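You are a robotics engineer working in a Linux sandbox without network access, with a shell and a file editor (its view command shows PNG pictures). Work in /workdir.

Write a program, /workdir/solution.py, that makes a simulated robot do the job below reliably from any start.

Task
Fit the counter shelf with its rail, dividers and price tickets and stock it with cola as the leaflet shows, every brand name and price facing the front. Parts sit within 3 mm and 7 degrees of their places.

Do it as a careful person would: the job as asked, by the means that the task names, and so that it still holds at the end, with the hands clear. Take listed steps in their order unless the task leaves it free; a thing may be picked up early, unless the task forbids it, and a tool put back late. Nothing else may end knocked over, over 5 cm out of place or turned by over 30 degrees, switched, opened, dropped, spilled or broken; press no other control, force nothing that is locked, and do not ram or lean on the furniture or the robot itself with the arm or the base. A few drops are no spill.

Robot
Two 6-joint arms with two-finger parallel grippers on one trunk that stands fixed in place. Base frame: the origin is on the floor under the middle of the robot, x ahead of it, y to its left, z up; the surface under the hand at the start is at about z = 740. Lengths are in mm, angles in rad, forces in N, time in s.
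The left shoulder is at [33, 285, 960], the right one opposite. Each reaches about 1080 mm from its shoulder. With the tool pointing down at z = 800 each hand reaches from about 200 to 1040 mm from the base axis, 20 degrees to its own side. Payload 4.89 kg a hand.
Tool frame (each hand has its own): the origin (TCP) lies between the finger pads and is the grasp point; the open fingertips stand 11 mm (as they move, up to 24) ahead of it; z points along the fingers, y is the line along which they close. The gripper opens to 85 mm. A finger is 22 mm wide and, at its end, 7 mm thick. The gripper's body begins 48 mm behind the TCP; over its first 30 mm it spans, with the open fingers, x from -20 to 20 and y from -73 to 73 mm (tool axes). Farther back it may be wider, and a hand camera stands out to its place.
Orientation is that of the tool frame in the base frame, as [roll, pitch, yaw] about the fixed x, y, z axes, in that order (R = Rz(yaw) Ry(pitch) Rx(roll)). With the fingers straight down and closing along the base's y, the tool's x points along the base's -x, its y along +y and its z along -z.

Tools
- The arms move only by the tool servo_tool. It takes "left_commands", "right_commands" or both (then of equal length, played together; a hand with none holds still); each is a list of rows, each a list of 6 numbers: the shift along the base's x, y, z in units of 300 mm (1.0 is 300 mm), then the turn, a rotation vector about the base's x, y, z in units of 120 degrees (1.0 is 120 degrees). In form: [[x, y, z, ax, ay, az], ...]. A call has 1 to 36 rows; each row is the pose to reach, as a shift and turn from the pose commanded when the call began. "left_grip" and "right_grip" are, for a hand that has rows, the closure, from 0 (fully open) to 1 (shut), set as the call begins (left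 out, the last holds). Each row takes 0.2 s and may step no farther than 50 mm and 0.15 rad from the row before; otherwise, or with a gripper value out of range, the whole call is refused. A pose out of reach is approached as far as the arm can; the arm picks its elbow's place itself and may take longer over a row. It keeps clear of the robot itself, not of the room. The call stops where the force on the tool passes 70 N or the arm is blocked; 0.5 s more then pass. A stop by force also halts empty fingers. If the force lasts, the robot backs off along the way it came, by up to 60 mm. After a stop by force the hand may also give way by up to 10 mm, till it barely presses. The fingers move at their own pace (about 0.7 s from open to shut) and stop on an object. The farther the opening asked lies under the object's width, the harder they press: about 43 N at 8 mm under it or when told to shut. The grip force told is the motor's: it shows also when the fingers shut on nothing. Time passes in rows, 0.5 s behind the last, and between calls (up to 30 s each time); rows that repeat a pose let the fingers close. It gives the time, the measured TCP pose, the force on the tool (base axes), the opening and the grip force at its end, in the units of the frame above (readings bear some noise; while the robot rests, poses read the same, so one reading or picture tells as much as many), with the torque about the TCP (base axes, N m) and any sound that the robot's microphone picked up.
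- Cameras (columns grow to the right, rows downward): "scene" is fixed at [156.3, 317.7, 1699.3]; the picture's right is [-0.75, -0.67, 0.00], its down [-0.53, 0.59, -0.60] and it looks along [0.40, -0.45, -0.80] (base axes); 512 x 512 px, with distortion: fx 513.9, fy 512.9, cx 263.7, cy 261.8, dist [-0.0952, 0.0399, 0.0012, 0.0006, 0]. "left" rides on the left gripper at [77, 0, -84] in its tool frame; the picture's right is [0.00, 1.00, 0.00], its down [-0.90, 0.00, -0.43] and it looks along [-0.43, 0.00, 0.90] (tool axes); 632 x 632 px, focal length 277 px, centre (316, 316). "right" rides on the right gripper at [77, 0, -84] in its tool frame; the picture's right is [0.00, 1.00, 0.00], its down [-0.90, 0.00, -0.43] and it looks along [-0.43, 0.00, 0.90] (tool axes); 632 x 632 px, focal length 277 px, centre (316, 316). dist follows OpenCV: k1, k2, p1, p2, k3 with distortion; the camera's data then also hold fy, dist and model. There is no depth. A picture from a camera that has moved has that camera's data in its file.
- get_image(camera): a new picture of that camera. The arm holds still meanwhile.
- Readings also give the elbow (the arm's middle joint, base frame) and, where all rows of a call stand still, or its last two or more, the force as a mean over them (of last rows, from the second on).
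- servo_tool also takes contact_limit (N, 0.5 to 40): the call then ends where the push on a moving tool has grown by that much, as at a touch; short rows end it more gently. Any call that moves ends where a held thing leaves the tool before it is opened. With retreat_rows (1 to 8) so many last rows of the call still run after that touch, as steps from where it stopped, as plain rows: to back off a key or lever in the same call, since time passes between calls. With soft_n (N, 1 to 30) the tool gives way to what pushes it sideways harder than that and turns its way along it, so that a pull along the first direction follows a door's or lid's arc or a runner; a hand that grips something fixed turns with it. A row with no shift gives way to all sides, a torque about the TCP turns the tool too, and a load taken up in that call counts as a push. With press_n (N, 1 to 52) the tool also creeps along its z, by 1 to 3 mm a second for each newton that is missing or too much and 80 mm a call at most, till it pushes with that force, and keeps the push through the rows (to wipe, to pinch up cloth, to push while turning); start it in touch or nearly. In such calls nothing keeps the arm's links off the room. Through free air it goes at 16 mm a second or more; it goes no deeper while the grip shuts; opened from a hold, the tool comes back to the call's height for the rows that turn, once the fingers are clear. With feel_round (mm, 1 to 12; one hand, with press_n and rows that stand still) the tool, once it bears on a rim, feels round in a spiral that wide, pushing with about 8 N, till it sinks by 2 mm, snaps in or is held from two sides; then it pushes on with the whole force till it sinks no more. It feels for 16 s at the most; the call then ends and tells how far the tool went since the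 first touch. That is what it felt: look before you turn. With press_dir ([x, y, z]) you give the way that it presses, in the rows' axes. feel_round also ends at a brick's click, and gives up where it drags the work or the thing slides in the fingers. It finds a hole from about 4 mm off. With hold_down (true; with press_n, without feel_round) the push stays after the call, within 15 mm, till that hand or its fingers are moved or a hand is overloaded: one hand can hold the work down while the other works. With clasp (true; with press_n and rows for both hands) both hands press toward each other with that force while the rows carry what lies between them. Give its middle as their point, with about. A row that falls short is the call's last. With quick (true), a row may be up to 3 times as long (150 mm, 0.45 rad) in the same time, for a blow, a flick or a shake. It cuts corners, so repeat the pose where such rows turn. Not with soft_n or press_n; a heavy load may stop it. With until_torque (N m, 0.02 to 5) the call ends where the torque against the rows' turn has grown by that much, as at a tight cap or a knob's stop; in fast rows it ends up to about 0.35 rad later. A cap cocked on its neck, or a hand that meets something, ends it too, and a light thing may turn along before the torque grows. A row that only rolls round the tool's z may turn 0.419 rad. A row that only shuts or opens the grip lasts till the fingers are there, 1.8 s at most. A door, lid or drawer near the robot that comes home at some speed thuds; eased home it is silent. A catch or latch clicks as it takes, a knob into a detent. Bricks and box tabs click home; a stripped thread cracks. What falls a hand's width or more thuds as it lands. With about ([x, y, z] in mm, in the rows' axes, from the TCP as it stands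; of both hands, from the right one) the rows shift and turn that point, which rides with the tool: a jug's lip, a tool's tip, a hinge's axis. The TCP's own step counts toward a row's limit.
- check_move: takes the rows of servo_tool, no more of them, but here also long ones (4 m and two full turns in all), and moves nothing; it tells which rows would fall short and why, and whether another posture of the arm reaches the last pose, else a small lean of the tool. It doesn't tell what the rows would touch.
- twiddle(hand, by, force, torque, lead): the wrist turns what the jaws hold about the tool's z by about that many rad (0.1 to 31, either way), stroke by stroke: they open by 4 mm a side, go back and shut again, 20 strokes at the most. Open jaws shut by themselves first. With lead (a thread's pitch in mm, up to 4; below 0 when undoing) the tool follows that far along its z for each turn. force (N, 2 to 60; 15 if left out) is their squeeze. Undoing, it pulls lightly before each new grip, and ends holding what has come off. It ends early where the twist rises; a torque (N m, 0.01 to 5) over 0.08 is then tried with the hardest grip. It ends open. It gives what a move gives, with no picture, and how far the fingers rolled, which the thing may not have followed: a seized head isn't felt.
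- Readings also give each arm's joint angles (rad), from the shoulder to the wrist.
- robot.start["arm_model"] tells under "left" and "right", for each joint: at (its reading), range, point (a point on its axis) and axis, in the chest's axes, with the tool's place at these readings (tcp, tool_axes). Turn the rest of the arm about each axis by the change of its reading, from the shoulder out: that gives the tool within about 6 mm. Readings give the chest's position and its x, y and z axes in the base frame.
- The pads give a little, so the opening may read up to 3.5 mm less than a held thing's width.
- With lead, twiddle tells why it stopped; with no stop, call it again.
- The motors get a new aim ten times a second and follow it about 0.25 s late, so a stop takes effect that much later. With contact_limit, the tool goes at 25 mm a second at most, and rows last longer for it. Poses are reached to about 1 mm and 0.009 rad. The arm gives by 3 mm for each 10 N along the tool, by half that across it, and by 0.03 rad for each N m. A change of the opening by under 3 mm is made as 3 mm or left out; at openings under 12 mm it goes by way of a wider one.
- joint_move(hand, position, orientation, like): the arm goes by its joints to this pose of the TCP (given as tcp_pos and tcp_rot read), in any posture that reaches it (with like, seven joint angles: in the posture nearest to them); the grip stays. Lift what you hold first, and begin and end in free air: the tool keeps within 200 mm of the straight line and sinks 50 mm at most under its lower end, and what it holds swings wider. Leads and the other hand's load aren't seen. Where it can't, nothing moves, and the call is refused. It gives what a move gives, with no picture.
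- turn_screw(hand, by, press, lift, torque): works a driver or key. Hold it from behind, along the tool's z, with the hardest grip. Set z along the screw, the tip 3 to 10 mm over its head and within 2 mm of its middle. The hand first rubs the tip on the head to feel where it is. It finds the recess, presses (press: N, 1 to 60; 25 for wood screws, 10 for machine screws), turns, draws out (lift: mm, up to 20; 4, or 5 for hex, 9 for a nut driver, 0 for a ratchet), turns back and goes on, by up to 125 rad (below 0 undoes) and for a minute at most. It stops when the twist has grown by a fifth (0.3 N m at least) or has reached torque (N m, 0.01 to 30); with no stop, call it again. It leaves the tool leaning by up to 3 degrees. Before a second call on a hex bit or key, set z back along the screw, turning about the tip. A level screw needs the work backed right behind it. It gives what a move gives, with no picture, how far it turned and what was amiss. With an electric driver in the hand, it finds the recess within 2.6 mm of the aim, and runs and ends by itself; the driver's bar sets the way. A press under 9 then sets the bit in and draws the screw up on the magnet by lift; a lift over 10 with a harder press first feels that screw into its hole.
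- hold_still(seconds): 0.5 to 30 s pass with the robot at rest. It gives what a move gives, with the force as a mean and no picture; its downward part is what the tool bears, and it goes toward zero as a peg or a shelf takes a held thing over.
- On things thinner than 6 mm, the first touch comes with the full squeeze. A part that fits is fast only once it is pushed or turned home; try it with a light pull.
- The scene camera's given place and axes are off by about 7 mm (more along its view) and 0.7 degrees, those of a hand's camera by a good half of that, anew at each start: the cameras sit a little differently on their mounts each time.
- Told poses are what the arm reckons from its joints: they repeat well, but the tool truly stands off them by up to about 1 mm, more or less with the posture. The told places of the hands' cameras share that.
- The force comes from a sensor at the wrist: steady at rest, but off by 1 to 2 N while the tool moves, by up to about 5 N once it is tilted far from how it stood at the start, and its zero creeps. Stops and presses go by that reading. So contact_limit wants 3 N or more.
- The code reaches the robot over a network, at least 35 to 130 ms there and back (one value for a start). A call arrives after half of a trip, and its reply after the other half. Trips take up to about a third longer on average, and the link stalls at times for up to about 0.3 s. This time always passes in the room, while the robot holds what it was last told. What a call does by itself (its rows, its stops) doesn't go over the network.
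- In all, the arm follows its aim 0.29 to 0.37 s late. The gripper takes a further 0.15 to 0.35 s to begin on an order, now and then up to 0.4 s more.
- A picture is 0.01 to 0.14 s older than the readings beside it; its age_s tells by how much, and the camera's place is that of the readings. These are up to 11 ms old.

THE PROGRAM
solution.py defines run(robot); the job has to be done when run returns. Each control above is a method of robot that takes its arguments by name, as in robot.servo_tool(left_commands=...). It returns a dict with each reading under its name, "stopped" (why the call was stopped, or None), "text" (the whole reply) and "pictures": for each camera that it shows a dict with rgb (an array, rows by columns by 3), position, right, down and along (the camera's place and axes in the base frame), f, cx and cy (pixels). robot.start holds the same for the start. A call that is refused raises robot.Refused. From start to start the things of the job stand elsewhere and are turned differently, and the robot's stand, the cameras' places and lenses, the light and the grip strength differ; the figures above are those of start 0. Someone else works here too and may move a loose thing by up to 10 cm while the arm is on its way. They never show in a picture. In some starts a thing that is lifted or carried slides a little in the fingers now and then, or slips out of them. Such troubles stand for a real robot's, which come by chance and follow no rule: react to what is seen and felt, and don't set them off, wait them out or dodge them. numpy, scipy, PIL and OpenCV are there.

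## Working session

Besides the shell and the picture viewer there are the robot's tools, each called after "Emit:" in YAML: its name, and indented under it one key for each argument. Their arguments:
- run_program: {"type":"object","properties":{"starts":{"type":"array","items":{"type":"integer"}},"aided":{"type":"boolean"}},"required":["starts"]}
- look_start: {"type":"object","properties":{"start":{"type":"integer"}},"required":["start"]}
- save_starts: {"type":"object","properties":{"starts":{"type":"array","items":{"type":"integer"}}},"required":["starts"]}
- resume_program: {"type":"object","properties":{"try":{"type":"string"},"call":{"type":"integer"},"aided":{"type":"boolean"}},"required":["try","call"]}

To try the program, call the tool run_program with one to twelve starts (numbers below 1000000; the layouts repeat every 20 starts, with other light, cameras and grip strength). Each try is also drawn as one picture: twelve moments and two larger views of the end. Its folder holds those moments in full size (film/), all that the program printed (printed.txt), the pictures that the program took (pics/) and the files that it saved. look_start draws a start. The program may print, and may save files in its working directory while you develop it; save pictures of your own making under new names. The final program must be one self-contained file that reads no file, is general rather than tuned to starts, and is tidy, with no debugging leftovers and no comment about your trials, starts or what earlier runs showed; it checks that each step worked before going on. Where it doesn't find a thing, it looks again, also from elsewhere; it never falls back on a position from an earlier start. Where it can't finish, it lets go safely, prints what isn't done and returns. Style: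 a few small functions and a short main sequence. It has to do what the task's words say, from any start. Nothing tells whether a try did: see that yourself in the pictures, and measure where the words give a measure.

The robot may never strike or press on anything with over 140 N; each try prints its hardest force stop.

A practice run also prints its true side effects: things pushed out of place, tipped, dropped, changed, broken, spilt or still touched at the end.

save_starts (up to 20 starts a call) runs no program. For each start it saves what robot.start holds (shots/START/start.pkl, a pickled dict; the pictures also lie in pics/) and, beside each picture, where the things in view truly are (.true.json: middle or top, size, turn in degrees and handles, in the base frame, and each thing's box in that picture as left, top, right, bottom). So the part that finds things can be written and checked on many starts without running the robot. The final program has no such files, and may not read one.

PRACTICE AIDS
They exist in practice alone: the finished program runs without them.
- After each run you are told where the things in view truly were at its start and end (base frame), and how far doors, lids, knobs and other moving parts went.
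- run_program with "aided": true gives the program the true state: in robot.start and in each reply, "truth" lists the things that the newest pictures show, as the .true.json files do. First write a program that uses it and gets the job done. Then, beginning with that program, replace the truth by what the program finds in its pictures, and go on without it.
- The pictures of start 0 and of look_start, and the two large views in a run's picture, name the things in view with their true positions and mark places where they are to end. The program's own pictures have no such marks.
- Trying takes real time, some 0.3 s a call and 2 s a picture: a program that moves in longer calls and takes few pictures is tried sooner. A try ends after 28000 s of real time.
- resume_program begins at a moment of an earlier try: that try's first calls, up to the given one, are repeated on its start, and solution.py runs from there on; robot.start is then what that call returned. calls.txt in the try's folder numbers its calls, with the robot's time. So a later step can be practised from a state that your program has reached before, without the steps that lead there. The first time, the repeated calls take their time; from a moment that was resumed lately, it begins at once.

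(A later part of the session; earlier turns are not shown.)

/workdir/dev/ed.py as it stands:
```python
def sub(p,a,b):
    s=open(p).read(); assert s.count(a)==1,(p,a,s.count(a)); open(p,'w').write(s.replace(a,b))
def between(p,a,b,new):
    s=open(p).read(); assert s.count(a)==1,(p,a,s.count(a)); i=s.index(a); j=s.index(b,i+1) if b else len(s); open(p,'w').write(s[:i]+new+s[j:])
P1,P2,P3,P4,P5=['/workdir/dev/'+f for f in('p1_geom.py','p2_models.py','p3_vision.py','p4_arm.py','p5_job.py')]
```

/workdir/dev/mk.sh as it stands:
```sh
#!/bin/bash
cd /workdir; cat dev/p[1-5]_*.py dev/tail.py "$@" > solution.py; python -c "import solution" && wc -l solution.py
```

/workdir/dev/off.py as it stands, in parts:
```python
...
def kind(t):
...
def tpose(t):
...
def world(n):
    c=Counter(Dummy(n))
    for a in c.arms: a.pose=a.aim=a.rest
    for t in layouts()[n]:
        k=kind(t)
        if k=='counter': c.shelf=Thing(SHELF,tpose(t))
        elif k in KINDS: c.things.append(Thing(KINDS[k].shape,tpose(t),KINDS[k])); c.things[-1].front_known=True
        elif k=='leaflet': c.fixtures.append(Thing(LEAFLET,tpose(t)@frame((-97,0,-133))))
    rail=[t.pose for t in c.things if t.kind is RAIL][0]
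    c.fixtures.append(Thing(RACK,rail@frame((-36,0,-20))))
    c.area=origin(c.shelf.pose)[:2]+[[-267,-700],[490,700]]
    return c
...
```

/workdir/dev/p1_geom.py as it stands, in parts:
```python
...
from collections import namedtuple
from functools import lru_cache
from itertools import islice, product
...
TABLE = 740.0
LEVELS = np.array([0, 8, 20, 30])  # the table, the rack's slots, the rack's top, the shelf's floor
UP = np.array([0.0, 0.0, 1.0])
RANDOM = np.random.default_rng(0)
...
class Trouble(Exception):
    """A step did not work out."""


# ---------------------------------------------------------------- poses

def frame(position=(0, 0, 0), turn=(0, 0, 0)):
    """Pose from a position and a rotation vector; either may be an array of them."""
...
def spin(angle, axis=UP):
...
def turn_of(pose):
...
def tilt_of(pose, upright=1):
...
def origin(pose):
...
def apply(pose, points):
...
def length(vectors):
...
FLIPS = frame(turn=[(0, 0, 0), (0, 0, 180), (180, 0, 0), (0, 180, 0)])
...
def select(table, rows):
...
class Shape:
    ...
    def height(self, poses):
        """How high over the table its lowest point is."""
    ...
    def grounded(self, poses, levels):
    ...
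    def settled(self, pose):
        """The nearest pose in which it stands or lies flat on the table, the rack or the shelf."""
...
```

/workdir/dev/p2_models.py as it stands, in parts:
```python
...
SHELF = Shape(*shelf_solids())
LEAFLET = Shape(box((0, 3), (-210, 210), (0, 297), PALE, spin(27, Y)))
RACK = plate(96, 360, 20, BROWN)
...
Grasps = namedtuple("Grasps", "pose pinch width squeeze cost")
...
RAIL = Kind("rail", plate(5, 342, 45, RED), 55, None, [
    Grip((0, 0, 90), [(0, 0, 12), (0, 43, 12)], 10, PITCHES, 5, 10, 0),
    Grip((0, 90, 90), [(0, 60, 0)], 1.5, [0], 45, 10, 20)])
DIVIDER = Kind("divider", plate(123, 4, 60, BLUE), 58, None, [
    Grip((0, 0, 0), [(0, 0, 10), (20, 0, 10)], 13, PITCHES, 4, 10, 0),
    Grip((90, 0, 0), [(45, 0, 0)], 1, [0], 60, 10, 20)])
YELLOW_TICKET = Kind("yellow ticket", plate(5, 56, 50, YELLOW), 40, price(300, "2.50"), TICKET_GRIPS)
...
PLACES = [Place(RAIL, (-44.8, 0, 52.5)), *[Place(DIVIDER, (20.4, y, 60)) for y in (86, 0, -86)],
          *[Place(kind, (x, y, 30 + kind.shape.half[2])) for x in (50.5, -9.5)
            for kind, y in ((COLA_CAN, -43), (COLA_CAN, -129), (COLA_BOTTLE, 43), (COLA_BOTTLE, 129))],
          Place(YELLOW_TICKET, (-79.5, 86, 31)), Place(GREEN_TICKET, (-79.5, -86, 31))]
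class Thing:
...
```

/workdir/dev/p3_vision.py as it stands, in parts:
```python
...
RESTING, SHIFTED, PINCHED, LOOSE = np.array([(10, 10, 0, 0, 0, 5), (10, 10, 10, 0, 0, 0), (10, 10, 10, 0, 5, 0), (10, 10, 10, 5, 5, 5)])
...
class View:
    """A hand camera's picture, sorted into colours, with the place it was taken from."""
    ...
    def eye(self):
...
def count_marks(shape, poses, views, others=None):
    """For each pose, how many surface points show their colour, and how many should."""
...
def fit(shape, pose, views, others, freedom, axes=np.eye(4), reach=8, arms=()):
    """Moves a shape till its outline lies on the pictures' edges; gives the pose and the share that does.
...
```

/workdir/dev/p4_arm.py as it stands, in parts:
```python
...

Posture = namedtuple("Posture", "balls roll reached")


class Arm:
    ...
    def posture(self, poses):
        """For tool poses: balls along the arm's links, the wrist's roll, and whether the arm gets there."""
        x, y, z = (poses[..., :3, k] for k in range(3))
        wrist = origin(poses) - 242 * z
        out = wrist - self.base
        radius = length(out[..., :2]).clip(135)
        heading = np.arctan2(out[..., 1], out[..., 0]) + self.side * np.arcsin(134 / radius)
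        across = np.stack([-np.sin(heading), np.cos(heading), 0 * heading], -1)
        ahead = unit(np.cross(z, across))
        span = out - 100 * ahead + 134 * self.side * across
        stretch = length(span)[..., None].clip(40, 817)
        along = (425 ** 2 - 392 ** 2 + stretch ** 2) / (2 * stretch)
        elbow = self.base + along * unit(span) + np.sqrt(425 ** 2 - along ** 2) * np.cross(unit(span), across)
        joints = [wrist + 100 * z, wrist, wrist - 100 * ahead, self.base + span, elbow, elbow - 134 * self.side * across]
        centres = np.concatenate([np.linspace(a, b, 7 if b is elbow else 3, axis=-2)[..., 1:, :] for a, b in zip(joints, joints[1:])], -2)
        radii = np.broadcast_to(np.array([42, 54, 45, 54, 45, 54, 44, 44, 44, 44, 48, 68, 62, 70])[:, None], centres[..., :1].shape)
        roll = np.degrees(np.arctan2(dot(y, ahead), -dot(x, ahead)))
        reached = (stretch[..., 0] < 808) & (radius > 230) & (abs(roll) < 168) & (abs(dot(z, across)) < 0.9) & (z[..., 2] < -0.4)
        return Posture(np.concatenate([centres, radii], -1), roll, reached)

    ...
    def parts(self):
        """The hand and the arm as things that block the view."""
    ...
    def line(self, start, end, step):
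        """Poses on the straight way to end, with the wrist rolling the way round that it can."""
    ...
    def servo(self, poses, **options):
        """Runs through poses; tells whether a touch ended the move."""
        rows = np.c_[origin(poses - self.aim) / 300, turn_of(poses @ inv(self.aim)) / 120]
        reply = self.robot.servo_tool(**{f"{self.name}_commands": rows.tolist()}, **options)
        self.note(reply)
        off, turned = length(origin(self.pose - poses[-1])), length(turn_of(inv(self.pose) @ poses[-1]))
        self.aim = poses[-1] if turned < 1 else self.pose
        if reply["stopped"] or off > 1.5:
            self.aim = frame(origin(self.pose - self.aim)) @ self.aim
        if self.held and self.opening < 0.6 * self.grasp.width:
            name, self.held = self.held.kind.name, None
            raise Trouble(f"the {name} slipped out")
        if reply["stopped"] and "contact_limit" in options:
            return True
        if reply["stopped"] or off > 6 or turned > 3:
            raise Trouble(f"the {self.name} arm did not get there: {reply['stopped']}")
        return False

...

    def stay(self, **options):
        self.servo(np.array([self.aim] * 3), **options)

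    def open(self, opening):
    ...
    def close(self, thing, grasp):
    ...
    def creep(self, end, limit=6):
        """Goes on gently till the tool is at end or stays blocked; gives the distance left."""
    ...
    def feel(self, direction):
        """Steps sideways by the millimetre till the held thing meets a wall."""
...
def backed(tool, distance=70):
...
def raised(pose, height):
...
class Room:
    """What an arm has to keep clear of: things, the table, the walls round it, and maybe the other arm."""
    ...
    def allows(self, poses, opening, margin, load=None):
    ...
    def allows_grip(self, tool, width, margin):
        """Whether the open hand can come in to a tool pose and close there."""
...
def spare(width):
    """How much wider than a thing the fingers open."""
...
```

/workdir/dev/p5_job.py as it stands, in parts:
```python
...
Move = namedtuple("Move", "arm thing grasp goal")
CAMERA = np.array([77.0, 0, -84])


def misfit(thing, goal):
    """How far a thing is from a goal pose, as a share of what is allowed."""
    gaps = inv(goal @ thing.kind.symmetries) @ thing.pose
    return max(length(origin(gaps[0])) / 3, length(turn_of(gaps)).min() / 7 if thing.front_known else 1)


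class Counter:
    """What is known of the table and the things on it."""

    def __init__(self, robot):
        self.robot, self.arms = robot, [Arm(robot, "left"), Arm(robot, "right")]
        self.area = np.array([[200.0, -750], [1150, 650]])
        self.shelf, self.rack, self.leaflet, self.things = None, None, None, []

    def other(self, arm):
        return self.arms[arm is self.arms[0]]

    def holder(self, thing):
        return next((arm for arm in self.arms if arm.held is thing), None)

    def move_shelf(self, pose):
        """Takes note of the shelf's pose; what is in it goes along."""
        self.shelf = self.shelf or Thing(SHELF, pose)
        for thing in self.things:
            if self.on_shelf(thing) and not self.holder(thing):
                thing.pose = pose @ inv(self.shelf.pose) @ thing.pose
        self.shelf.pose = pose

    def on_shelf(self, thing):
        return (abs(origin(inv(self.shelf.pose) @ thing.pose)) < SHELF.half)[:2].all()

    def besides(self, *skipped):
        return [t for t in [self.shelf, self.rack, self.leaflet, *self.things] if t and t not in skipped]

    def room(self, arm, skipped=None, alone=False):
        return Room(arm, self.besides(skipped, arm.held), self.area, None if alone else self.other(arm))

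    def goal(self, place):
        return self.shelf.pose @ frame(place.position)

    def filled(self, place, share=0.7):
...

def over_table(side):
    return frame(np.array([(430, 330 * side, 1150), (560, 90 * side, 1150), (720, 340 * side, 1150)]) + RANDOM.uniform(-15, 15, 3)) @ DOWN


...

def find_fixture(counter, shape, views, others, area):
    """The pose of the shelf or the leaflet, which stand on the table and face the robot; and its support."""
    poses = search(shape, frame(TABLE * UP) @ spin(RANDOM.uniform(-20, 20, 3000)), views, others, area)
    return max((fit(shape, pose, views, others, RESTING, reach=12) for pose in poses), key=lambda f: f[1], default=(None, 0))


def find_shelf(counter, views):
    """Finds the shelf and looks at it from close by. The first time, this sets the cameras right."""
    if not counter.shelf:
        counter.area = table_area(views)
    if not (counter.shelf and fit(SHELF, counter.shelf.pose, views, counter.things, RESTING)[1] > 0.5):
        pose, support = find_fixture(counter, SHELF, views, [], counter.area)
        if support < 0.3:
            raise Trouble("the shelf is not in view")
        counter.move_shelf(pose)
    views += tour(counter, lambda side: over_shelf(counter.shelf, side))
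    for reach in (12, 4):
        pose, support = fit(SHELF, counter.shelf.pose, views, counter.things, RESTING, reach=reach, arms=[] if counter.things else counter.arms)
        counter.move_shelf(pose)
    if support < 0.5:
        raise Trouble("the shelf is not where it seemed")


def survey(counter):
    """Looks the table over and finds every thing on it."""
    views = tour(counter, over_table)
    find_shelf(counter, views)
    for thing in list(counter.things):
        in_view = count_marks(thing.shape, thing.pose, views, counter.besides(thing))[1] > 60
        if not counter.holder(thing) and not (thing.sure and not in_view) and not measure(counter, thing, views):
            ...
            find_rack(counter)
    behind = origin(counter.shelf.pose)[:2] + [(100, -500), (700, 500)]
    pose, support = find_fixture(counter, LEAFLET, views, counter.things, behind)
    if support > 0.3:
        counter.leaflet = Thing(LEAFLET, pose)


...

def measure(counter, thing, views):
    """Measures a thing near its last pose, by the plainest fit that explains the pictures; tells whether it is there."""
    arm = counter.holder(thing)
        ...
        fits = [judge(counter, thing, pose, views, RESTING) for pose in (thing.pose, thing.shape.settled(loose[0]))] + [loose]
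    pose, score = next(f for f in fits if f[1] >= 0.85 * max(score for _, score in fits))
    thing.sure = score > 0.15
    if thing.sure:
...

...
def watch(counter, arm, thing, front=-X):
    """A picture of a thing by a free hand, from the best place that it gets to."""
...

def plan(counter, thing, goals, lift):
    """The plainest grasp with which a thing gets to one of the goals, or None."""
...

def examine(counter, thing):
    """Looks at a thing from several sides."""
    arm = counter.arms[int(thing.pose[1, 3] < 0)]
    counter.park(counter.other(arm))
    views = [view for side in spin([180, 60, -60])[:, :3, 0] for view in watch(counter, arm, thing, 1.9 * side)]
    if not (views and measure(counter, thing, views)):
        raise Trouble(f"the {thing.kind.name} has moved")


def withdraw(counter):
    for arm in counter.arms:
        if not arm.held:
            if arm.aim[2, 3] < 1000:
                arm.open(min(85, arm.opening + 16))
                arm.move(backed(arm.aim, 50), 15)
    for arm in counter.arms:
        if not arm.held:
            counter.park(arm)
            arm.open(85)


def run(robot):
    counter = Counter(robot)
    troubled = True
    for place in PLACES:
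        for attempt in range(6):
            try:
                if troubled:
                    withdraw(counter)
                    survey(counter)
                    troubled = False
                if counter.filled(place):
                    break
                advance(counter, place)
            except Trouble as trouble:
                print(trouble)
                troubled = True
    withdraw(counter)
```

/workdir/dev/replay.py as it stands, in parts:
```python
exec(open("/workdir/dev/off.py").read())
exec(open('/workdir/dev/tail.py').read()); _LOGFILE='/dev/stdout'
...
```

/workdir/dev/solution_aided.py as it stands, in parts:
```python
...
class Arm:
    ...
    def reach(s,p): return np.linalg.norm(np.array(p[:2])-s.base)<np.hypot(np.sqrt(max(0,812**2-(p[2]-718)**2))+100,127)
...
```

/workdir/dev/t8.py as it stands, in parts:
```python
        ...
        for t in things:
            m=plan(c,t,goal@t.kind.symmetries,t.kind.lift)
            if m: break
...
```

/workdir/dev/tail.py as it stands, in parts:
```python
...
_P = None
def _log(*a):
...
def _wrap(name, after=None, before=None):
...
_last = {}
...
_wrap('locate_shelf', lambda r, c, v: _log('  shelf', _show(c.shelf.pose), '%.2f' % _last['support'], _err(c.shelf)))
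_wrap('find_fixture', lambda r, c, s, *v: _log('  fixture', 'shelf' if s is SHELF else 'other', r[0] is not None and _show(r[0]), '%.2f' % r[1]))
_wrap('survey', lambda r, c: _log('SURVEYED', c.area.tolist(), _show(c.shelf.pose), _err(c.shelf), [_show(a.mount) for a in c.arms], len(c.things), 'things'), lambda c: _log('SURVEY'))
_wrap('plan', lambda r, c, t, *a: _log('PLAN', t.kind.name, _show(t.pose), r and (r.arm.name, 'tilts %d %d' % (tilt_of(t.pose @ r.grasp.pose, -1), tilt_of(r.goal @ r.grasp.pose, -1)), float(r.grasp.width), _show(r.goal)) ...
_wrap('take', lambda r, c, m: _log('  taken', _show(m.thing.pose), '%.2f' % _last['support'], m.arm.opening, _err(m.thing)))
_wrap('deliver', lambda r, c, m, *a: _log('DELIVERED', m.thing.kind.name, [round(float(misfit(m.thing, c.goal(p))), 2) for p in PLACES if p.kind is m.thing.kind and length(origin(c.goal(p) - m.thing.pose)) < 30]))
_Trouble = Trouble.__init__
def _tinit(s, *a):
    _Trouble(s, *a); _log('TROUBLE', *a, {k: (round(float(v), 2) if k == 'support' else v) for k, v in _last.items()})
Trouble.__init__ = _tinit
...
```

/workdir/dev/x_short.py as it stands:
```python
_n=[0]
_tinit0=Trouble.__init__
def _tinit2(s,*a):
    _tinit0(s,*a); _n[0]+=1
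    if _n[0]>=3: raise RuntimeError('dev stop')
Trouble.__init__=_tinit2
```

```bash
cd /workdir && python - <<'EOF'
import sys; sys.path.insert(0,'dev')
from ed import *
sub(P1,'''    """A step did not work out."""
''','''    """A step did not work out."""


class Blocked(Trouble):
    """An arm did not get to where it was sent."""
''')
sub(P1,"LEVELS = np.array([0, 8, 20, 30])  # the table, the rack's slots, the rack's top, the shelf's floor",
"LEVELS = np.array([0, 6, 8, 20, 30])  # the table, the ticket pockets, the rack's slots and top, the shelf's floor")
sub(P2,"[(0, 60, 0)], 1.5","[(0, 60, 0), (0, 105, 0), (0, 150, 0)], 1.5")
sub(P2,"[(45, 0, 0)], 1,","[(48, 0, 0), (28, 0, 0)], 1,")
sub(P2,"[(0, 0, 10), (20, 0, 10)]","[(0, 0, 10), (25, 0, 10)]")
sub(P4,"""        joints = [wrist + 100 * z, wrist, wrist - 100 * ahead, self.base + span, elbow, elbow - 134 * self.side * across]
        centres = np.concatenate([np.linspace(a, b, 7 if b is elbow else 3, axis=-2)[..., 1:, :] for a, b in zip(joints, joints[1:])], -2)
        radii = np.broadcast_to(np.array([42, 54, 45, 54, 45, 54, 44, 44, 44, 44, 48, 68, 62, 70])[:, None], centres[..., :1].shape)
""","""        inward = -134 * self.side * across
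        joints = [wrist + 100 * z, wrist, wrist - 100 * ahead, self.base + span, elbow, elbow + inward, self.base + inward]
        balls = [np.concatenate([a + (b - a) * (k + 1) / len(radii), 0 * stretch + radius], -1)
                 for a, b, radii in zip(joints, joints[1:], LINK_RADII) for k, radius in enumerate(radii)]
""")
sub(P4,"return Posture(np.concatenate([centres, radii], -1), roll, reached)","return Posture(np.stack(balls, -2), roll, reached)")
sub(P4,"""Posture = namedtuple("Posture", "balls roll reached")
""","""Posture = namedtuple("Posture", "balls roll reached")
LINK_RADII = [(42, 54), (45, 54), (45, 54), (44, 44, 44, 44, 48, 68), (62, 70), (55, 55, 55, 55, 60, 75)]
""")
between(P4,"        if self.held and self.opening < 0.6","    def stay",'''        if self.held and self.opening < self.grasp.width - 0.6 * min(self.grasp.squeeze, self.grasp.width):
            thing, self.held = self.held, None
            thing.sure = False
            raise Trouble(f"the {thing.kind.name} slipped out")
        if reply["stopped"] and "contact_limit" in options:
            return True
        if reply["stopped"] or off > 6 or turned > 3:
            raise Blocked(f"the {self.name} arm did not get there ({reply['stopped'] or 'out of reach'})")
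        return False

    def move(self, end, step=30, **options):
        poses = self.line(self.aim, end, step)
        return any(self.servo(poses[k:k + 20], **options) for k in range(0, len(poses), 20))

    def follow(self, way):
        """Goes from corner to corner; where it is blocked, it returns to the last one."""
        for start, end in zip([self.aim] + way, way):
            try:
                if not np.allclose(start, end, atol=0.01):
                    self.move(end)
            except Blocked:
                self.move(start)
                raise

    def line_up(self, pose):
        """Takes out the arm's own error till the held thing's foot is where it would be at a pose."""
        foot = frame(-self.held.shape.half[2] * UP)
        for attempt in range(4):
            miss, twist = origin((pose - self.held.pose) @ foot), turn_of(pose @ inv(self.held.pose))
            if length(miss) < 0.7 and (length(twist) < 0.3 or attempt):
                return
            self.move((frame(miss) if attempt else pose @ inv(self.held.pose)) @ self.aim)

''')
between(P5,"def misfit","def over_table",'''def misfit(thing, goal):
    """How far a thing is from a goal pose, as a share of what is allowed."""
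    gaps = inv(goal @ thing.kind.symmetries) @ thing.pose
    return max(length(origin(gaps[0])) / 3, length(turn_of(gaps)).min() / 7, not thing.front_known)


class Counter:
    """What is known of the table and the things on it."""

    def __init__(self, robot):
        self.robot, self.arms = robot, [Arm(robot, "left"), Arm(robot, "right")]
        self.area, self.field = np.array([[200.0, -750], [1150, 650]]), None
        self.shelf, self.rack, self.leaflet, self.things = None, None, None, []
        self.passed = set()

    def other(self, arm):
        return self.arms[arm is self.arms[0]]

    def holder(self, thing):
        return next((arm for arm in self.arms if arm.held is thing), None)

    def besides(self, *skipped):
        return [t for t in [self.shelf, self.rack, self.leaflet, *self.things] if t and t.sure and t not in skipped]

    def on_shelf(self, thing):
        return (abs(origin(inv(self.shelf.pose) @ thing.pose)) < SHELF.half)[:2].all()

    def move_shelf(self, pose):
        """Takes note of the shelf's pose; what is in it goes along."""
        self.shelf = self.shelf or Thing(SHELF, pose)
        for thing in self.things:
            if self.on_shelf(thing) and not self.holder(thing):
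                thing.pose = pose @ inv(self.shelf.pose) @ thing.pose
        self.shelf.pose = pose

    def goal(self, place):
        return self.shelf.pose @ frame(place.position)

    def open_places(self):
        """The places still to fill, in the leaflet's order. What is newly put in has to fit with room to spare."""
        self.passed = {place for place in PLACES for thing in self.things if thing.kind is place.kind and thing.sure
                       and not self.holder(thing) and misfit(thing, self.goal(place)) < (1 if place in self.passed else 0.7)}
        return [place for place in PLACES if place not in self.passed]

    def room(self, arm, skipped=None, alone=False):
        return Room(arm, self.besides(skipped, arm.held), self.area, None if alone else self.other(arm))

    def go(self, arm, end):
        """Takes a hand to a pose by a free way; tells whether there was one."""
        load = apply(inv(arm.grasp.pose), arm.held.kind.load) if arm.held else None
        room = self.room(arm)
        way = room.allows(end[None], arm.opening, 3) and room.way(arm.aim, end, arm.opening, load)
        arm.follow(way or [])
        return bool(way)

    def park(self, arm):
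        for _ in range(4):
            if length(origin(arm.aim - arm.rest)) < 5 or self.go(arm, arm.rest):
                return
            arm.move(backed(arm.aim, 25), contact_limit=10)
        raise Trouble(f"the {arm.name} arm has no way back")

    def look(self, arm):
        picture = self.robot.get_image(camera=arm.name)["pictures"][arm.name]
        return View(picture, arm, arm.parts()[:1] + self.other(arm).parts())


# ---------------------------------------------------------------- finding the things

def tour(counter, poses_for):
    """Pictures by each free hand from those of its poses that it gets to."""
    views = []
    for arm in counter.arms:
        if not arm.held:
            views += [counter.look(arm) for pose in poses_for(arm.side) if counter.go(arm, pose)]
            counter.park(arm)
    return views


''')
sub(P5,"""    behind = origin(counter.shelf.pose)[:2] + [(100, -500), (700, 500)]
    pose, support = find_fixture(counter, LEAFLET, views, counter.things, behind)
    if support > 0.3:
        counter.leaflet = Thing(LEAFLET, pose)
""","""    find_leaflet(counter, views)
    if counter.field is None:
        counter.field = np.percentile([origin(t.pose)[:2] for t in [counter.shelf, *counter.things]], [0, 100], axis=0)


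def find_leaflet(counter, views):
    behind = origin(counter.shelf.pose)[:2] + [(100, -500), (700, 500)]
    for _ in range(4):
        if counter.leaflet and fit(LEAFLET, counter.leaflet.pose, views, counter.things, 0 * RESTING)[1] > 0.45:
            return
        pose, support = find_fixture(LEAFLET, views, counter.things, behind)
        if support > 0.35:
            counter.leaflet = Thing(LEAFLET, pose)
""")
sub(P5,"def find_fixture(counter, shape,","def find_fixture(shape,")
sub(P5,"find_fixture(counter, SHELF,","find_fixture(SHELF,")
sub('dev/tail.py',"lambda r, c, s, *v: _log('  fixture'","lambda r, s, *v: _log('  fixture'")
sub(P5,"""    pose, score = next(f for f in fits if f[1] >= 0.85 * max(score for _, score in fits))
""","""    best = max(fits, key=lambda f: f[1])
    pose, score = next(f for f in fits if f[1] >= 0.85 * best[1] or not arm and f[1] > 0.15 and apart(thing, f[0], best[0]) < 3)
""")
sub(P5,"def measure(",'''def apart(thing, pose, other):
    """How far a thing's corners lie apart in two poses."""
    return length(apply(pose - other, thing.shape.corners)).max()


def measure(''')
between(P5,"def plan(",None,'''def examine(counter, thing):
    """Looks at a thing from several sides."""
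    arm = counter.arms[int(thing.pose[1, 3] < 0)]
    counter.park(counter.other(arm))
    views = [view for side in spin([180, 60, -60])[:, :3, 0] for view in watch(counter, arm, thing, 1.9 * side)]
    if views and not measure(counter, thing, views):
        raise Trouble(f"the {thing.kind.name} has moved")


def locate_shelf(counter, views):
    """Measures the shelf anew and gives its shift since the last time."""
    before = counter.shelf.pose
    pose, support = fit(SHELF, before, views, counter.things, 0.3 * RESTING)
    if support < 0.4:
        raise Trouble("the shelf has moved")
    counter.move_shelf(pose)
    return pose @ inv(before)


def notice_changes(counter, view):
    """Raises Trouble if a picture shows that a thing on the table has gone from its spot."""
    for thing in counter.things:
        if not counter.holder(thing) and not counter.on_shelf(thing):
            right, due = count_marks(thing.shape, thing.pose, [view], counter.besides(thing))
            if due > 50 and right < 0.3 * due:
                raise Trouble(f"a {thing.kind.name} has moved")


# ---------------------------------------------------------------- choosing a move

def over(goal, lift):
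    """Where a thing waits to be measured before it goes down to a goal."""
    return frame((-12, 0, lift)) @ goal


def options_for(counter, arm, thing, goals):
    """The (cost, move) pairs at which an arm reaches a thing and a goal for it."""
    grasps = Grasps(*(np.array([column]) for column in arm.grasp)) if arm.held else thing.kind.grasps
    picks, puts = thing.pose @ grasps.pose, goals[:, None] @ grasps.pose
    start, end = arm.posture(picks), arm.posture(puts)
    lever = length((grasps.pinch @ thing.pose[:3, :3].T)[:, :2]) * thing.shape.round
    cost = (grasps.cost + tilt_of(picks, -1) + tilt_of(puts, -1) + 10 * abs(puts[..., 0, 1]) * thing.shape.round + 4 * puts[..., 0, 0]
            + 0.02 * (abs(start.roll) + abs(end.roll) + length(origin(picks) - arm.base))
            + 0.03 * length(origin(backed(puts, 240)) - arm.base) + RANDOM.uniform(0, 2, puts.shape[:2]) - 200 * bool(arm.held))
    return [(cost[g, k], k, Move(arm, thing, select(grasps, k), goals[g])) for g, k in np.argwhere(start.reached & end.reached & (lever < 65))]


def plan(counter, thing, goals, lift, arms):
    """The plainest move by which one of the arms gets a thing to one of the goals, or None."""
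    rooms = {arm: counter.room(arm, thing, alone=True) for arm in arms}
    beside = {arm: counter.room(arm, thing, alone=not counter.other(arm).held) for arm in arms}
    margin, failures = 3 if thing.shape.round else 0, {}
    for _, number, move in sorted((o for arm in arms for o in options_for(counter, arm, thing, goals)), key=lambda o: o[0]):
        arm, _, grasp, goal = move
        tool, load = thing.pose @ grasp.pose, apply(inv(grasp.pose), thing.kind.load)
        if (arm, number) not in failures:
            failures[arm, number] = 0 if arm.held or beside[arm].allows_grip(tool, grasp.width, margin) else np.inf
        if failures[arm, number] < 3 and rooms[arm].allows_grip(goal @ grasp.pose, grasp.width, margin):
            if rooms[arm].way(tool, over(goal, lift) @ grasp.pose, grasp.width, load):
                return move
            failures[arm, number] += 1
            if sum(count for count in failures.values() if count < np.inf) > 12:
                break
    return None


def free_spots(counter, thing, posed):
    """Poses for a thing, tilted like posed, on bare parts of the table within easy reach."""
    (near, right), (_, left) = counter.field
    grid = np.array(list(product(np.arange(near + 40, near + 400, 30), np.arange(right, left + 1, 30), [TABLE + 15])))
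    gaps = counter.room(counter.arms[0], thing).tree.query(grid)[0].clip(0, 140)
    spots = grid[np.argsort(0.2 * length(grid - origin(thing.pose)) - gaps)[:12]]
    poses = frame(spots)[:, None] @ spin(np.arange(0, 360, 30)) @ frame(-origin(posed)) @ posed
    return thing.shape.grounded(poses.reshape(-1, 4, 4), 0)


def hand_over_poses(thing):
    """Poses in the air in which one hand can hold a long plate by its edges and the other by its faces."""
    lengthwise = spin(90 * (thing.kind is RAIL))
    return (frame((560, 0, 1040), [(45, 0, 0), (-45, 0, 0)])[:, None] @ lengthwise @ FLIPS).reshape(-1, 4, 4)


def candidates(counter, place):
    """The things that may go to a place: first those that are held or astray, then all, the nearest first."""
    held = [arm.held for arm in counter.arms if arm.held]
    things = [t for t in counter.things if t.kind is place.kind and not any(misfit(t, counter.goal(p)) < 1 for p in counter.passed)]
    things.sort(key=lambda t: length(origin(t.pose - counter.goal(place))))
    return [held] if held else [[t for t in things if counter.on_shelf(t) or fallen(t)], things]


def fallen(thing):
    return tilt_of(thing.pose @ thing.kind.symmetries).min() > 10


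# ---------------------------------------------------------------- making a move

def take(counter, move):
    """Grips a thing on the table or in the other hand, checking on the way in that it is still there."""
    arm, thing, grasp, _ = move
    giver = counter.holder(thing)
    if not giver:
        counter.park(counter.other(arm))
    arm.open(grasp.width + spare(grasp.width))
    if not counter.go(arm, backed(thing.pose @ grasp.pose)):
        raise Trouble(f"there is no way to the {thing.kind.name}")
    view = counter.look(arm)
    notice_changes(counter, view)
    pose, support = fit(thing.shape, thing.pose, [view], counter.besides(thing), 0.3 * RESTING, reach=12)
    if support < 0.25:
        raise Trouble(f"the {thing.kind.name} has moved")
    thing.pose = pose
    arm.move(backed(pose @ grasp.pose, 45))
    if arm.creep(pose @ grasp.pose) > 3:
        raise Trouble(f"the fingers met something at the {thing.kind.name}")
    arm.close(thing, grasp)
    if giver:
        release(giver)
        counter.park(giver)


def release(arm):
    arm.open(arm.opening + spare(arm.opening))
    arm.move(backed(arm.aim), 20)


def carry(counter, move, lift):
    """Brings a thing over its goal and measures how it sits in the hand; gives the pictures."""
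    arm, thing, _, goal = move
    if not arm.held:
        take(counter, move)
    if not counter.go(arm, over(goal, lift) @ arm.grasp.pose):
        raise Trouble(f"there is no way for the {thing.kind.name}")
    views = watch(counter, counter.other(arm), thing) + [counter.look(arm)]
    if not measure(counter, thing, views):
        raise Trouble(f"the {thing.kind.name} does not show in the hand")
    arm.grasp = arm.grasp._replace(pose=inv(thing.pose) @ arm.pose)
    return views


def slide_in(arm, goal, wall, lean, height):
    """Starts a plate between two walls: it feels for one, levels out there and backs off a little."""
    half = arm.held.shape.half
    axis, corner = np.cross(wall, UP), half @ abs(wall) * wall - half[2] * UP
    entry = frame(height * UP - 3 * wall + origin(goal), -lean * axis) @ frame(-origin(goal)) @ goal
    arm.move(entry @ arm.grasp.pose, 5)
    arm.line_up(entry)
    arm.feel(wall)
    corner = corner + origin(arm.held.pose)
    arm.move(frame(corner - 1.5 * wall, lean * axis) @ frame(-corner) @ arm.aim, 2)


def lower(arm, goal):
    """Brings the held thing to just over a goal."""
    near = frame(16 * UP) @ goal
    arm.move(raised(goal @ arm.grasp.pose, arm.aim[2, 3]), 15)
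    if arm.creep(near @ arm.grasp.pose) < 3:
        arm.line_up(near)


def set_down(counter, arm, goal):
    """Sets the held thing down gently, lets go, and gives pictures of it."""
    thing, helper = arm.held, counter.other(arm)
    if arm.creep(frame((goal[2, 3] - thing.pose[2, 3] - 3) * UP) @ arm.aim) > 6:
        arm.move(frame(30 * UP) @ arm.aim, 10)
        raise Trouble(f"the {thing.kind.name} does not go down")
    release(arm)
    thing.pose = goal
    views = [counter.look(helper), counter.look(arm)]
    counter.park(helper)
    return views


def check(counter, thing, views):
    if not measure(counter, thing, views):
        raise Trouble(f"the {thing.kind.name} is not where it was put")


def sits_well(counter, move, lift):
    """Whether a carried thing sits in the hand about as planned; if not, the other hand makes room."""
    arm, thing, _, goal = move
    well = length(turn_of(inv(goal) @ thing.pose)) < 10 and length(origin(thing.pose - over(goal, lift))) < 12
    if not well:
        counter.park(counter.other(arm))
    return well


def put_in(counter, move):
    arm, thing, _, goal = move
    views = carry(counter, move, thing.kind.lift)
    goal = locate_shelf(counter, views) @ goal
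    if sits_well(counter, move._replace(goal=goal), thing.kind.lift):
        if thing.kind is RAIL:
            slide_in(arm, goal, counter.shelf.pose[:3, 1], 2.5, 41.5)
        elif thing.kind is DIVIDER:
            slide_in(arm, goal, counter.shelf.pose[:3, 0], 0, 54)
        else:
            lower(arm, goal)
        views = set_down(counter, arm, goal)
        locate_shelf(counter, views)
        check(counter, thing, views)


def put_aside(counter, move):
    carry(counter, move, 25)
    if sits_well(counter, move, 25):
        lower(move.arm, move.goal)
        check(counter, move.thing, set_down(counter, move.arm, move.goal))


def regrip(counter, thing):
    """Brings a thing to where it can be gripped anew; tells whether there was such a move."""
    holder = counter.holder(thing)
    arms = [holder] if holder else counter.arms
    move = not thing.kind.artwork and plan(counter, thing, hand_over_poses(thing), 0, arms)
    if move and (not holder or apart(thing, thing.pose, over(move.goal, 0)) > 30):
        carry(counter, move, 0)
        return True
    for posed in (np.eye(4), thing.shape.settled(thing.pose)):
        move = plan(counter, thing, free_spots(counter, thing, posed), 25, arms)
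        if move:
            put_aside(counter, move)
            return True
    return False


def advance(counter, place):
    """Brings a thing to a place, or at least a step nearer to that."""
    for things in candidates(counter, place):
        for thing in things:
            if not counter.holder(thing) and (fallen(thing) or not thing.front_known):
                examine(counter, thing)
            move = plan(counter, thing, counter.goal(place) @ thing.kind.symmetries, thing.kind.lift, counter.arms)
            if move:
                return put_in(counter, move)
        if any(regrip(counter, thing) for thing in things):
            return None
    raise Trouble(f"no {place.kind.name} is where it can be gripped")


def withdraw(counter):
    """Takes both hands away from the things."""
    for arm in counter.arms:
        if not arm.held and arm.opening < 80:
            arm.open(min(85, arm.opening + 20))
            arm.move(backed(arm.aim, 30), 15, contact_limit=10)
    for arm in sorted(counter.arms, key=lambda arm: arm.opening < 80):
        counter.park(arm)
        if not arm.held:
            arm.open(85)


def give_up(counter):
    """Lowers what is still held till it rests, and clears the hands."""
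    for arm in counter.arms:
        with suppress(Trouble):
            if arm.held and not (arm.held.kind.artwork and regrip(counter, arm.held) and not arm.held):
                arm.creep(frame(-arm.held.shape.height(arm.held.pose) * UP) @ arm.aim)
                release(arm)
    with suppress(Trouble):
        withdraw(counter)


def run(robot):
    counter, must_look = Counter(robot), True
    for _ in range(STEPS):
        try:
            if must_look:
                withdraw(counter)
                survey(counter)
                if not counter.open_places():
                    return print("The shelf is fitted and stocked.")
            advance(counter, counter.open_places()[0])
            must_look = not counter.open_places()
        except (Trouble, robot.Refused) as trouble:
            print(f"Looking again: {trouble}.")
            must_look = True
    give_up(counter)
    print("Not done:", ", ".join(f"{place.kind.name} at {place.position[:2]}" for place in counter.open_places()))
''')
sub(P5,"CAMERA = ","STEPS = 36\nCAMERA = ")
sub(P1,"from functools","from contextlib import suppress\nfrom functools")
s=open('dev/tail.py').read()
a=s.index("_wrap('deliver'"); b=s.index("_Trouble =")
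s=s[:a]+'''_wrap('put_in', lambda r, c, m: _log('PUT', m.thing.kind.name, bool(m.arm.held) and 'STILL HELD' or '', [round(float(misfit(m.thing, c.goal(p))), 2) for p in PLACES if p.kind is m.thing.kind and length(origin(c.goal(p) - m.thing.pose)) < 30]))
_wrap('put_aside', lambda r, c, m: _log('ASIDE', m.thing.kind.name))
_wrap('examine', None, lambda c, t: _log('EXAMINE', t.kind.name))
_line_up = Arm.line_up
def _lu(s, pose):
    f = lambda: '%s %s' % (origin((pose - s.held.pose) @ frame(-s.held.shape.half[2] * UP)).round(1), turn_of(pose @ inv(s.held.pose)).round(1))
    a, n = f(), _P.n; _line_up(s, pose); _log('  line_up', a, '->', f(), _P.n - n)
Arm.line_up = _lu
'''+s[b:]
s=s.replace("len(c.things), 'things')","len(c.things), 'things', [round(float(min([misfit(t, c.goal(p)) for t in c.things if t.kind is p.kind] + [9])), 2) for p in PLACES])")
s=s.replace("{k: (round(float(v), 2) if k == 'support' else v) for k, v in _last.items()}","'support %.2f' % _last.get('support', -1)")
open('dev/tail.py','w').write(s)
s=open('dev/off.py').read()
s=s.replace("c.fixtures.append(Thing(LEAFLET,tpose(t)@frame((-97,0,-133))))","c.leaflet=Thing(LEAFLET,tpose(t)@frame((-97,0,-133)))").replace("c.fixtures.append(Thing(RACK,rail@frame((-36,0,-20))))","c.rack=Thing(RACK,rail@frame((-36,0,-20))); c.field=np.percentile([origin(t.pose)[:2] for t in c.things],[0,100],axis=0)")
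open('dev/off.py','w').write(s)
EOF
sed -i 's/t.kind.lift)/t.kind.lift,c.arms)/' dev/t8.py; python dev/t8.py 2 16 | sed 's/ t0\/0 c0//g'; dev/mk.sh dev/x_short.py
cat > dev/lg.sh <<'EOF'
#!/bin/bash
# brief view of the logs of a run number
for r in /workdir/runs/$1_start*; do echo "== $(basename $r): $(grep '^\[.*\] PUT' $r/log.txt | sed 's/.*PUT \(...\).*\[\(.*\)\]/\1\2/' | tr '\n' ' ')"; grep -E 'TROUBLE|stopped|ASIDE|EXAMINE|False|None|Error|END|STILL|SURVEYED' $r/log.txt | sed -E 's/SURVEYED.*\] ([0-9]+ things)/SURVEYED \1/; s/(9\.0, )+9\.0/9../' | cut -c1-170; done
EOF
chmod +x dev/lg.sh
```

```text
import 0.8040525913238525 {'rail': 120, 'divider': 128, 'yellow': 104, 'green': 104, 'can': 864, 'bottle': 528}
2 rai:r 0.3s | div:l 2.2s | div:r 2.4s | div:r 2.8s | can:r 1.8s | can:r 0.3s | bot:l t15/15 c0 1.6s | bot:l 0.3s | can:r 0.3s | can:r 0.2s | bot:l 0.4s | bot:l 0.3s | yel:r 0.2s | gre:r 0.3s
16 rai:r 0.3s | div:l 2.9s | div:r 3.2s | div:l 3.3s | can:r 0.9s | can:r 0.3s | bot:l 0.3s | bot:l t14/14 c0 0.6s | can:r 0.9s | can:r 0.3s | bot:l 0.2s | bot:l 0.1s | yel:r 0.2s | gre:r 0.2s
1357 solution.py
```

Emit:
run_program:
  starts: [0,3,5,7]
  aided: true

```text
start 0: the program crashed; ended at 663 s after 311 calls; force stops 0; side effects: cs bottle on the floor; picture: runs/014_start0/film.png
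truly, at the start (base frame, mm): front rail middle [469.0, -161.0, 770.0], turned -91.0 degrees; shelf divider middle [435.0, -68.0, 778.0], turned -91.0 degrees; shelf divider middle [432.0, -252.0, 778.0], turned -91.0 degrees; shelf divider middle [399.0, -59.0, 778.0], turned -91.0 degrees; yellow price ticket middle [395.0, -299.0, 773.0], turned -91.0 degrees; green price ticket middle [396.0, -204.0, 773.0], turned -91.0 degrees; small cola bottle middle [830.0, 90.0, 838.0], turned -47.0 degrees; small cola bottle middle [653.0, 291.0, 838.0], turned -5.0 degrees; small cola bottle middle [662.0, 147.0, 838.0], turned 72.0 degrees; small cola bottle middle [555.0, 102.0, 838.0], turned 8.0 degrees; slim cola can middle [596.0, -453.0, 807.0], turned 164.0 degrees; slim cola can middle [677.0, -598.0, 807.0], turned -122.0 degrees; slim cola can middle [742.0, -407.0, 807.0], turned 18.0 degrees; slim cola can middle [447.0, -584.0, 807.0], turned -39.0 degrees; counter shelf middle [627.0, -150.0, 790.0], turned -90.0 degrees; leaflet middle [971.0, -217.0, 873.0], turned -87.0 degrees
truly, at the end (base frame, mm): front rail middle [583.0, -150.0, 792.0], turned -90.0 degrees; shelf divider middle [647.0, -64.0, 800.0], turned -180.0 degrees; shelf divider middle [648.0, -150.0, 800.0], turned -180.0 degrees; shelf divider middle [648.0, -236.0, 800.0], turned -180.0 degrees; yellow price ticket middle [395.0, -299.0, 773.0], turned -91.0 degrees; green price ticket middle [397.0, -204.0, 773.0], turned -91.0 degrees; small cola bottle middle [830.0, 90.0, 838.0], turned -47.0 degrees; small cola bottle middle [537.0, 627.0, 644.0], turned 108.0 degrees; small cola bottle middle [661.0, 146.0, 838.0], turned 75.0 degrees; small cola bottle middle [678.0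, -107.0, 868.0], turned -89.0 degrees; slim cola can middle [676.0, -194.0, 837.0], turned -93.0 degrees; slim cola can middle [677.0, -598.0, 807.0], turned -122.0 degrees; slim cola can middle [742.0, -407.0, 807.0], turned 18.0 degrees; slim cola can middle [678.0, -280.0, 837.0], turned -89.0 degrees
Looking again: no bottle is where it can be gripped.
Looking again: the bottle does not show in the hand.
Traceback (most recent call last):
  File "solution.py", line 1348, in run
    try: _run(_P)
         ~~~~^^^^
  File "solution.py", line 1271, in run
    advance(counter, counter.open_places()[0])
    ~~~~~~~^^^^^^^^^^^^^^^^^^^^^^^^^^^^^^^^^^^
  File "solution.py", line 1233, in advance
    return put_in(counter, move)
  File "solution.py", line 1314, in g
    r = f(*a, **k)
  File "solution.py", line 1188, in put_in
    views = carry(counter, move, thing.kind.lift)
  File "solution.py", line 1130, in carry
    if not counter.go(arm, over(goal, lift) @ arm.grasp.pose):
           ~~~~~~~~~~^^^^^^^^^^^^^^^^^^^^^^^^^^^^^^^^^^^^^^^^
  File "solution.py", line 808, in go
    arm.follow(way or [])
    ~~~~~~~~~~^^^^^^^^^^^
  File "solution.py", line 643, in follow
    self.move(end)
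    ~~~~~~~~~^^^^^
  File "solution.py", line 636, in move
    return any(self.servo(poses[k:k + 20], **options) for k in range(0, len(poses), 20))
  File "solution.py", line 636, in <genexpr>
    return any(self.servo(poses[k:k + 20], **options) for k in range(0, len(poses), 20))
               ~~~~~~~~~~^^^^^^^^^^^^^^^^^^^^^^^^^^^^
  File "solution.py", line 627, in servo
    raise Trouble(f"the {thing.kind.name} slipped out")
          ~~~~~~~^^^^^^^^^^^^^^^^^^^^^^^^^^^^^^^^^^^^^^
  File "solution.py", line 1356, in _tinit2
    if _n[0]>=3: raise RuntimeError('dev stop')
                 ^^^^^^^^^^^^^^^^^^^^^^^^^^^^^^
RuntimeError: dev stop

start 3: the program crashed; ended at 836 s after 407 calls; force stops 0; side effects: none; picture: runs/014_start3/film.png
truly, at the start (base frame, mm): front rail middle [539.0, -160.0, 770.0], turned -86.0 degrees; shelf divider middle [497.0, -70.0, 778.0], turned -86.0 degrees; shelf divider middle [510.0, -254.0, 778.0], turned -86.0 degrees; shelf divider middle [460.0, -65.0, 778.0], turned -86.0 degrees; yellow price ticket middle [477.0, -304.0, 773.0], turned -86.0 degrees; green price ticket middle [470.0, -210.0, 773.0], turned -86.0 degrees; small cola bottle middle [874.0, 142.0, 838.0], turned 135.0 degrees; small cola bottle middle [832.0, 240.0, 838.0], turned -39.0 degrees; small cola bottle middle [846.0, 364.0, 838.0], turned -3.0 degrees; small cola bottle middle [565.0, 388.0, 838.0], turned 89.0 degrees; slim cola can middle [523.0, -402.0, 807.0], turned 136.0 degrees; slim cola can middle [777.0, -476.0, 807.0], turned 162.0 degrees; slim cola can middle [842.0, -252.0, 807.0], turned -122.0 degrees; slim cola can middle [730.0, -291.0, 807.0], turned -109.0 degrees; slotted block middle [503.0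, -162.0, 750.0], turned -86.0 degrees; counter shelf middle [677.0, -50.0, 790.0], turned -90.0 degrees
truly, at the end (base frame, mm): front rail middle [632.0, -49.0, 792.0], turned -90.0 degrees; shelf divider middle [698.0, 36.0, 800.0], turned 0.0 degrees; shelf divider middle [698.0, -136.0, 800.0], turned 0.0 degrees; shelf divider middle [698.0, -50.0, 800.0], turned 180.0 degrees; yellow price ticket middle [477.0, -304.0, 773.0], turned -86.0 degrees; green price ticket middle [471.0, -210.0, 773.0], turned -86.0 degrees; small cola bottle middle [726.0, -6.0, 868.0], turned -92.0 degrees; small cola bottle middle [727.0, 78.0, 868.0], turned -92.0 degrees; small cola bottle middle [846.0, 364.0, 838.0], turned -3.0 degrees; small cola bottle middle [565.0, 388.0, 838.0], turned 89.0 degrees; slim cola can middle [667.0, -94.0, 837.0], turned -91.0 degrees; slim cola can middle [777.0, -476.0, 807.0], turned 164.0 degrees; slim cola can middle [728.0, -93.0, 837.0], turned -90.0 degrees; slim cola can middle [728.0, -179.0, 837.0], turned -89.0 degrees
Looking again: the can slipped out.
Looking again: the can slipped out.
Traceback (most recent call last):
  File "solution.py", line 1348, in run
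    try: _run(_P)
         ~~~~^^^^
  File "solution.py", line 1271, in run
    advance(counter, counter.open_places()[0])
    ~~~~~~~^^^^^^^^^^^^^^^^^^^^^^^^^^^^^^^^^^^
  File "solution.py", line 1233, in advance
    return put_in(counter, move)
  File "solution.py", line 1314, in g
    r = f(*a, **k)
  File "solution.py", line 1188, in put_in
    views = carry(counter, move, thing.kind.lift)
  File "solution.py", line 1129, in carry
    take(counter, move)
    ~~~~^^^^^^^^^^^^^^^
  File "solution.py", line 1314, in g
    r = f(*a, **k)
  File "solution.py", line 1109, in take
    raise Trouble(f"the {thing.kind.name} has moved")
          ~~~~~~~^^^^^^^^^^^^^^^^^^^^^^^^^^^^^^^^^^^^
  File "solution.py", line 1356, in _tinit2
    if _n[0]>=3: raise RuntimeError('dev stop')
                 ^^^^^^^^^^^^^^^^^^^^^^^^^^^^^^
RuntimeError: dev stop

start 5: the program ran to its end; ended at 1397 s after 703 calls; force stops 0; side effects: none; picture: runs/014_start5/film.png
truly, at the start (base frame, mm): front rail middle [398.0, 7.0, 770.0], turned -88.0 degrees; shelf divider middle [358.0, 97.0, 778.0], turned -88.0 degrees; shelf divider middle [366.0, -87.0, 778.0], turned -88.0 degrees; shelf divider middle [322.0, 103.0, 778.0], turned -88.0 degrees; yellow price ticket middle [332.0, -136.0, 773.0], turned -88.0 degrees; green price ticket middle [328.0, -41.0, 773.0], turned -88.0 degrees; small cola bottle middle [716.0, -71.0, 838.0], turned 115.0 degrees; small cola bottle middle [516.0, 279.0, 838.0], turned 109.0 degrees; small cola bottle middle [710.0, 43.0, 838.0], turned -44.0 degrees; small cola bottle middle [411.0, 344.0, 838.0], turned 43.0 degrees; slim cola can middle [681.0, -521.0, 807.0], turned 87.0 degrees; slim cola can middle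 [598.0, -313.0, 807.0], turned 88.0 degrees; slim cola can middle [330.0, -248.0, 807.0], turned -129.0 degrees; slim cola can middle [476.0, -426.0, 807.0], turned -25.0 degrees; leaflet middle [879.0, -83.0, 873.0], turned -88.0 degrees; counter shelf middle [527.0, -50.0, 790.0], turned -90.0 degrees
truly, at the end (base frame, mm): front rail middle [466.0, -70.0, 792.0], turned -88.0 degrees; shelf divider middle [527.0, 18.0, 800.0], turned 2.0 degrees; shelf divider middle [532.0, -69.0, 800.0], turned -178.0 degrees; shelf divider middle [535.0, -154.0, 800.0], turned -178.0 degrees; yellow price ticket middle [429.0, 15.0, 771.0], turned -88.0 degrees; green price ticket middle [434.0, -157.0, 771.0], turned -88.0 degrees; small cola bottle middle [559.0, -23.0, 868.0], turned -87.0 degrees; small cola bottle middle [500.0, -26.0, 868.0], turned -86.0 degrees; small cola bottle middle [555.0, 63.0, 868.0], turned -86.0 degrees; small cola bottle middle [496.0, 61.0, 868.0], turned -85.0 degrees; slim cola can middle [505.0, -199.0, 837.0], turned -86.0 degrees; slim cola can middle [562.0, -109.0, 837.0], turned -88.0 degrees; slim cola can middle [564.0, -196.0, 837.0], turned -89.0 degrees; slim cola can middle [501.0, -112.0, 837.0], turned -89.0 degrees
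Looking again: the shelf has moved.
Looking again: the shelf has moved.
The shelf is fitted and stocked.

start 7: the program crashed; ended at 691 s after 325 calls; force stops 0; side effects: none; picture: runs/014_start7/film.png
truly, at the start (base frame, mm): front rail middle [428.0, -45.0, 770.0], turned -85.0 degrees; shelf divider middle [385.0, 44.0, 778.0], turned -85.0 degrees; shelf divider middle [400.0, -140.0, 778.0], turned -85.0 degrees; shelf divider middle [348.0, 49.0, 778.0], turned -85.0 degrees; yellow price ticket middle [368.0, -191.0, 773.0], turned -85.0 degrees; green price ticket middle [360.0, -96.0, 773.0], turned -85.0 degrees; small cola bottle middle [592.0, 184.0, 838.0], turned -164.0 degrees; small cola bottle middle [710.0, 292.0, 838.0], turned 73.0 degrees; small cola bottle middle [416.0, 186.0, 838.0], turned 164.0 degrees; small cola bottle middle [407.0, 286.0, 838.0], turned -106.0 degrees; slim cola can middle [558.0, -333.0, 807.0], turned 82.0 degrees; slim cola can middle [577.0, -539.0, 807.0], turned 97.0 degrees; slim cola can middle [475.0, -429.0, 807.0], turned 112.0 degrees; slim cola can middle [422.0, -314.0, 807.0], turned 138.0 degrees; counter shelf middle [577.0, -50.0, 790.0], turned -90.0 degrees; leaflet middle [912.0, -61.0, 873.0], turned -94.0 degrees
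truly, at the end (base frame, mm): front rail middle [532.0, -49.0, 792.0], turned 90.0 degrees; shelf divider middle [598.0, 36.0, 800.0], turned 0.0 degrees; shelf divider middle [598.0, -50.0, 800.0], turned 180.0 degrees; shelf divider middle [598.0, -136.0, 800.0], turned -180.0 degrees; yellow price ticket middle [368.0, -191.0, 773.0], turned -85.0 degrees; green price ticket middle [360.0, -96.0, 773.0], turned -85.0 degrees; small cola bottle middle [592.0, 184.0, 838.0], turned -164.0 degrees; small cola bottle middle [710.0, 292.0, 838.0], turned 73.0 degrees; small cola bottle middle [416.0, 186.0, 838.0], turned 164.0 degrees; small cola bottle middle [407.0, 286.0, 838.0], turned -106.0 degrees; slim cola can middle [627.0, -93.0, 837.0], turned -90.0 degrees; slim cola can middle [577.0, -539.0, 807.0], turned 97.0 degrees; slim cola can middle [475.0, -429.0, 807.0], turned 112.0 degrees; slim cola can middle [395.0, -341.0, 767.0], turned 128.0 degrees; slotted block middle [392.0, -48.0, 750.0], turned -85.0 degrees; counter shelf middle [577.0, -50.0, 790.0], turned -90.0 degrees
Looking again: the divider slipped out.
Looking again: the can slipped out.
Traceback (most recent call last):
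  File "solution.py", line 1348, in run
    try: _run(_P)
         ~~~~^^^^
  File "solution.py", line 1271, in run
    advance(counter, counter.open_places()[0])
    ~~~~~~~^^^^^^^^^^^^^^^^^^^^^^^^^^^^^^^^^^^
  File "solution.py", line 1234, in advance
    if any(regrip(counter, thing) for thing in things):
       ~~~^^^^^^^^^^^^^^^^^^^^^^^^^^^^^^^^^^^^^^^^^^^^
  File "solution.py", line 1234, in <genexpr>
    if any(regrip(counter, thing) for thing in things):
           ~~~~~~^^^^^^^^^^^^^^^^
  File "solution.py", line 1220, in regrip
    put_aside(counter, move)
    ~~~~~~~~~^^^^^^^^^^^^^^^
  File "solution.py", line 1314, in g
    r = f(*a, **k)
  File "solution.py", line 1203, in put_aside
    carry(counter, move, 25)
    ~~~~~^^^^^^^^^^^^^^^^^^^
  File "solution.py", line 1129, in carry
    take(counter, move)
    ~~~~^^^^^^^^^^^^^^^
  File "solution.py", line 1314, in g
    r = f(*a, **k)
  File "solution.py", line 1112, in take
    if arm.creep(pose @ grasp.pose) > 3:
       ~~~~~~~~~^^^^^^^^^^^^^^^^^^^
  File "solution.py", line 673, in creep
    if not self.move(end, 3, contact_limit=limit) or length(origin(end - self.pose)) < 5:
           ~~~~~~~~~^^^^^^^^^^^^^^^^^^^^^^^^^^^^^
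  File "solution.py", line 636, in move
    return any(self.servo(poses[k:k + 20], **options) for k in range(0, len(poses), 20))
  File "solution.py", line 636, in <genexpr>
    return any(self.servo(poses[k:k + 20], **options) for k in range(0, len(poses), 20))
               ~~~~~~~~~~^^^^^^^^^^^^^^^^^^^^^^^^^^^^
  File "solution.py", line 631, in servo
    raise Blocked(f"the {self.name} arm did not get there ({reply['stopped'] or 'out of reach'})")
          ~~~~~~~^^^^^^^^^^^^^^^^^^^^^^^^^^^^^^^^^^^^^^^^^^^^^^^^^^^^^^^^^^^^^^^^^^^^^^^^^^^^^^^^^
  File "solution.py", line 1356, in _tinit2
    if _n[0]>=3: raise RuntimeError('dev stop')
                 ^^^^^^^^^^^^^^^^^^^^^^^^^^^^^^
RuntimeError: dev stop
```

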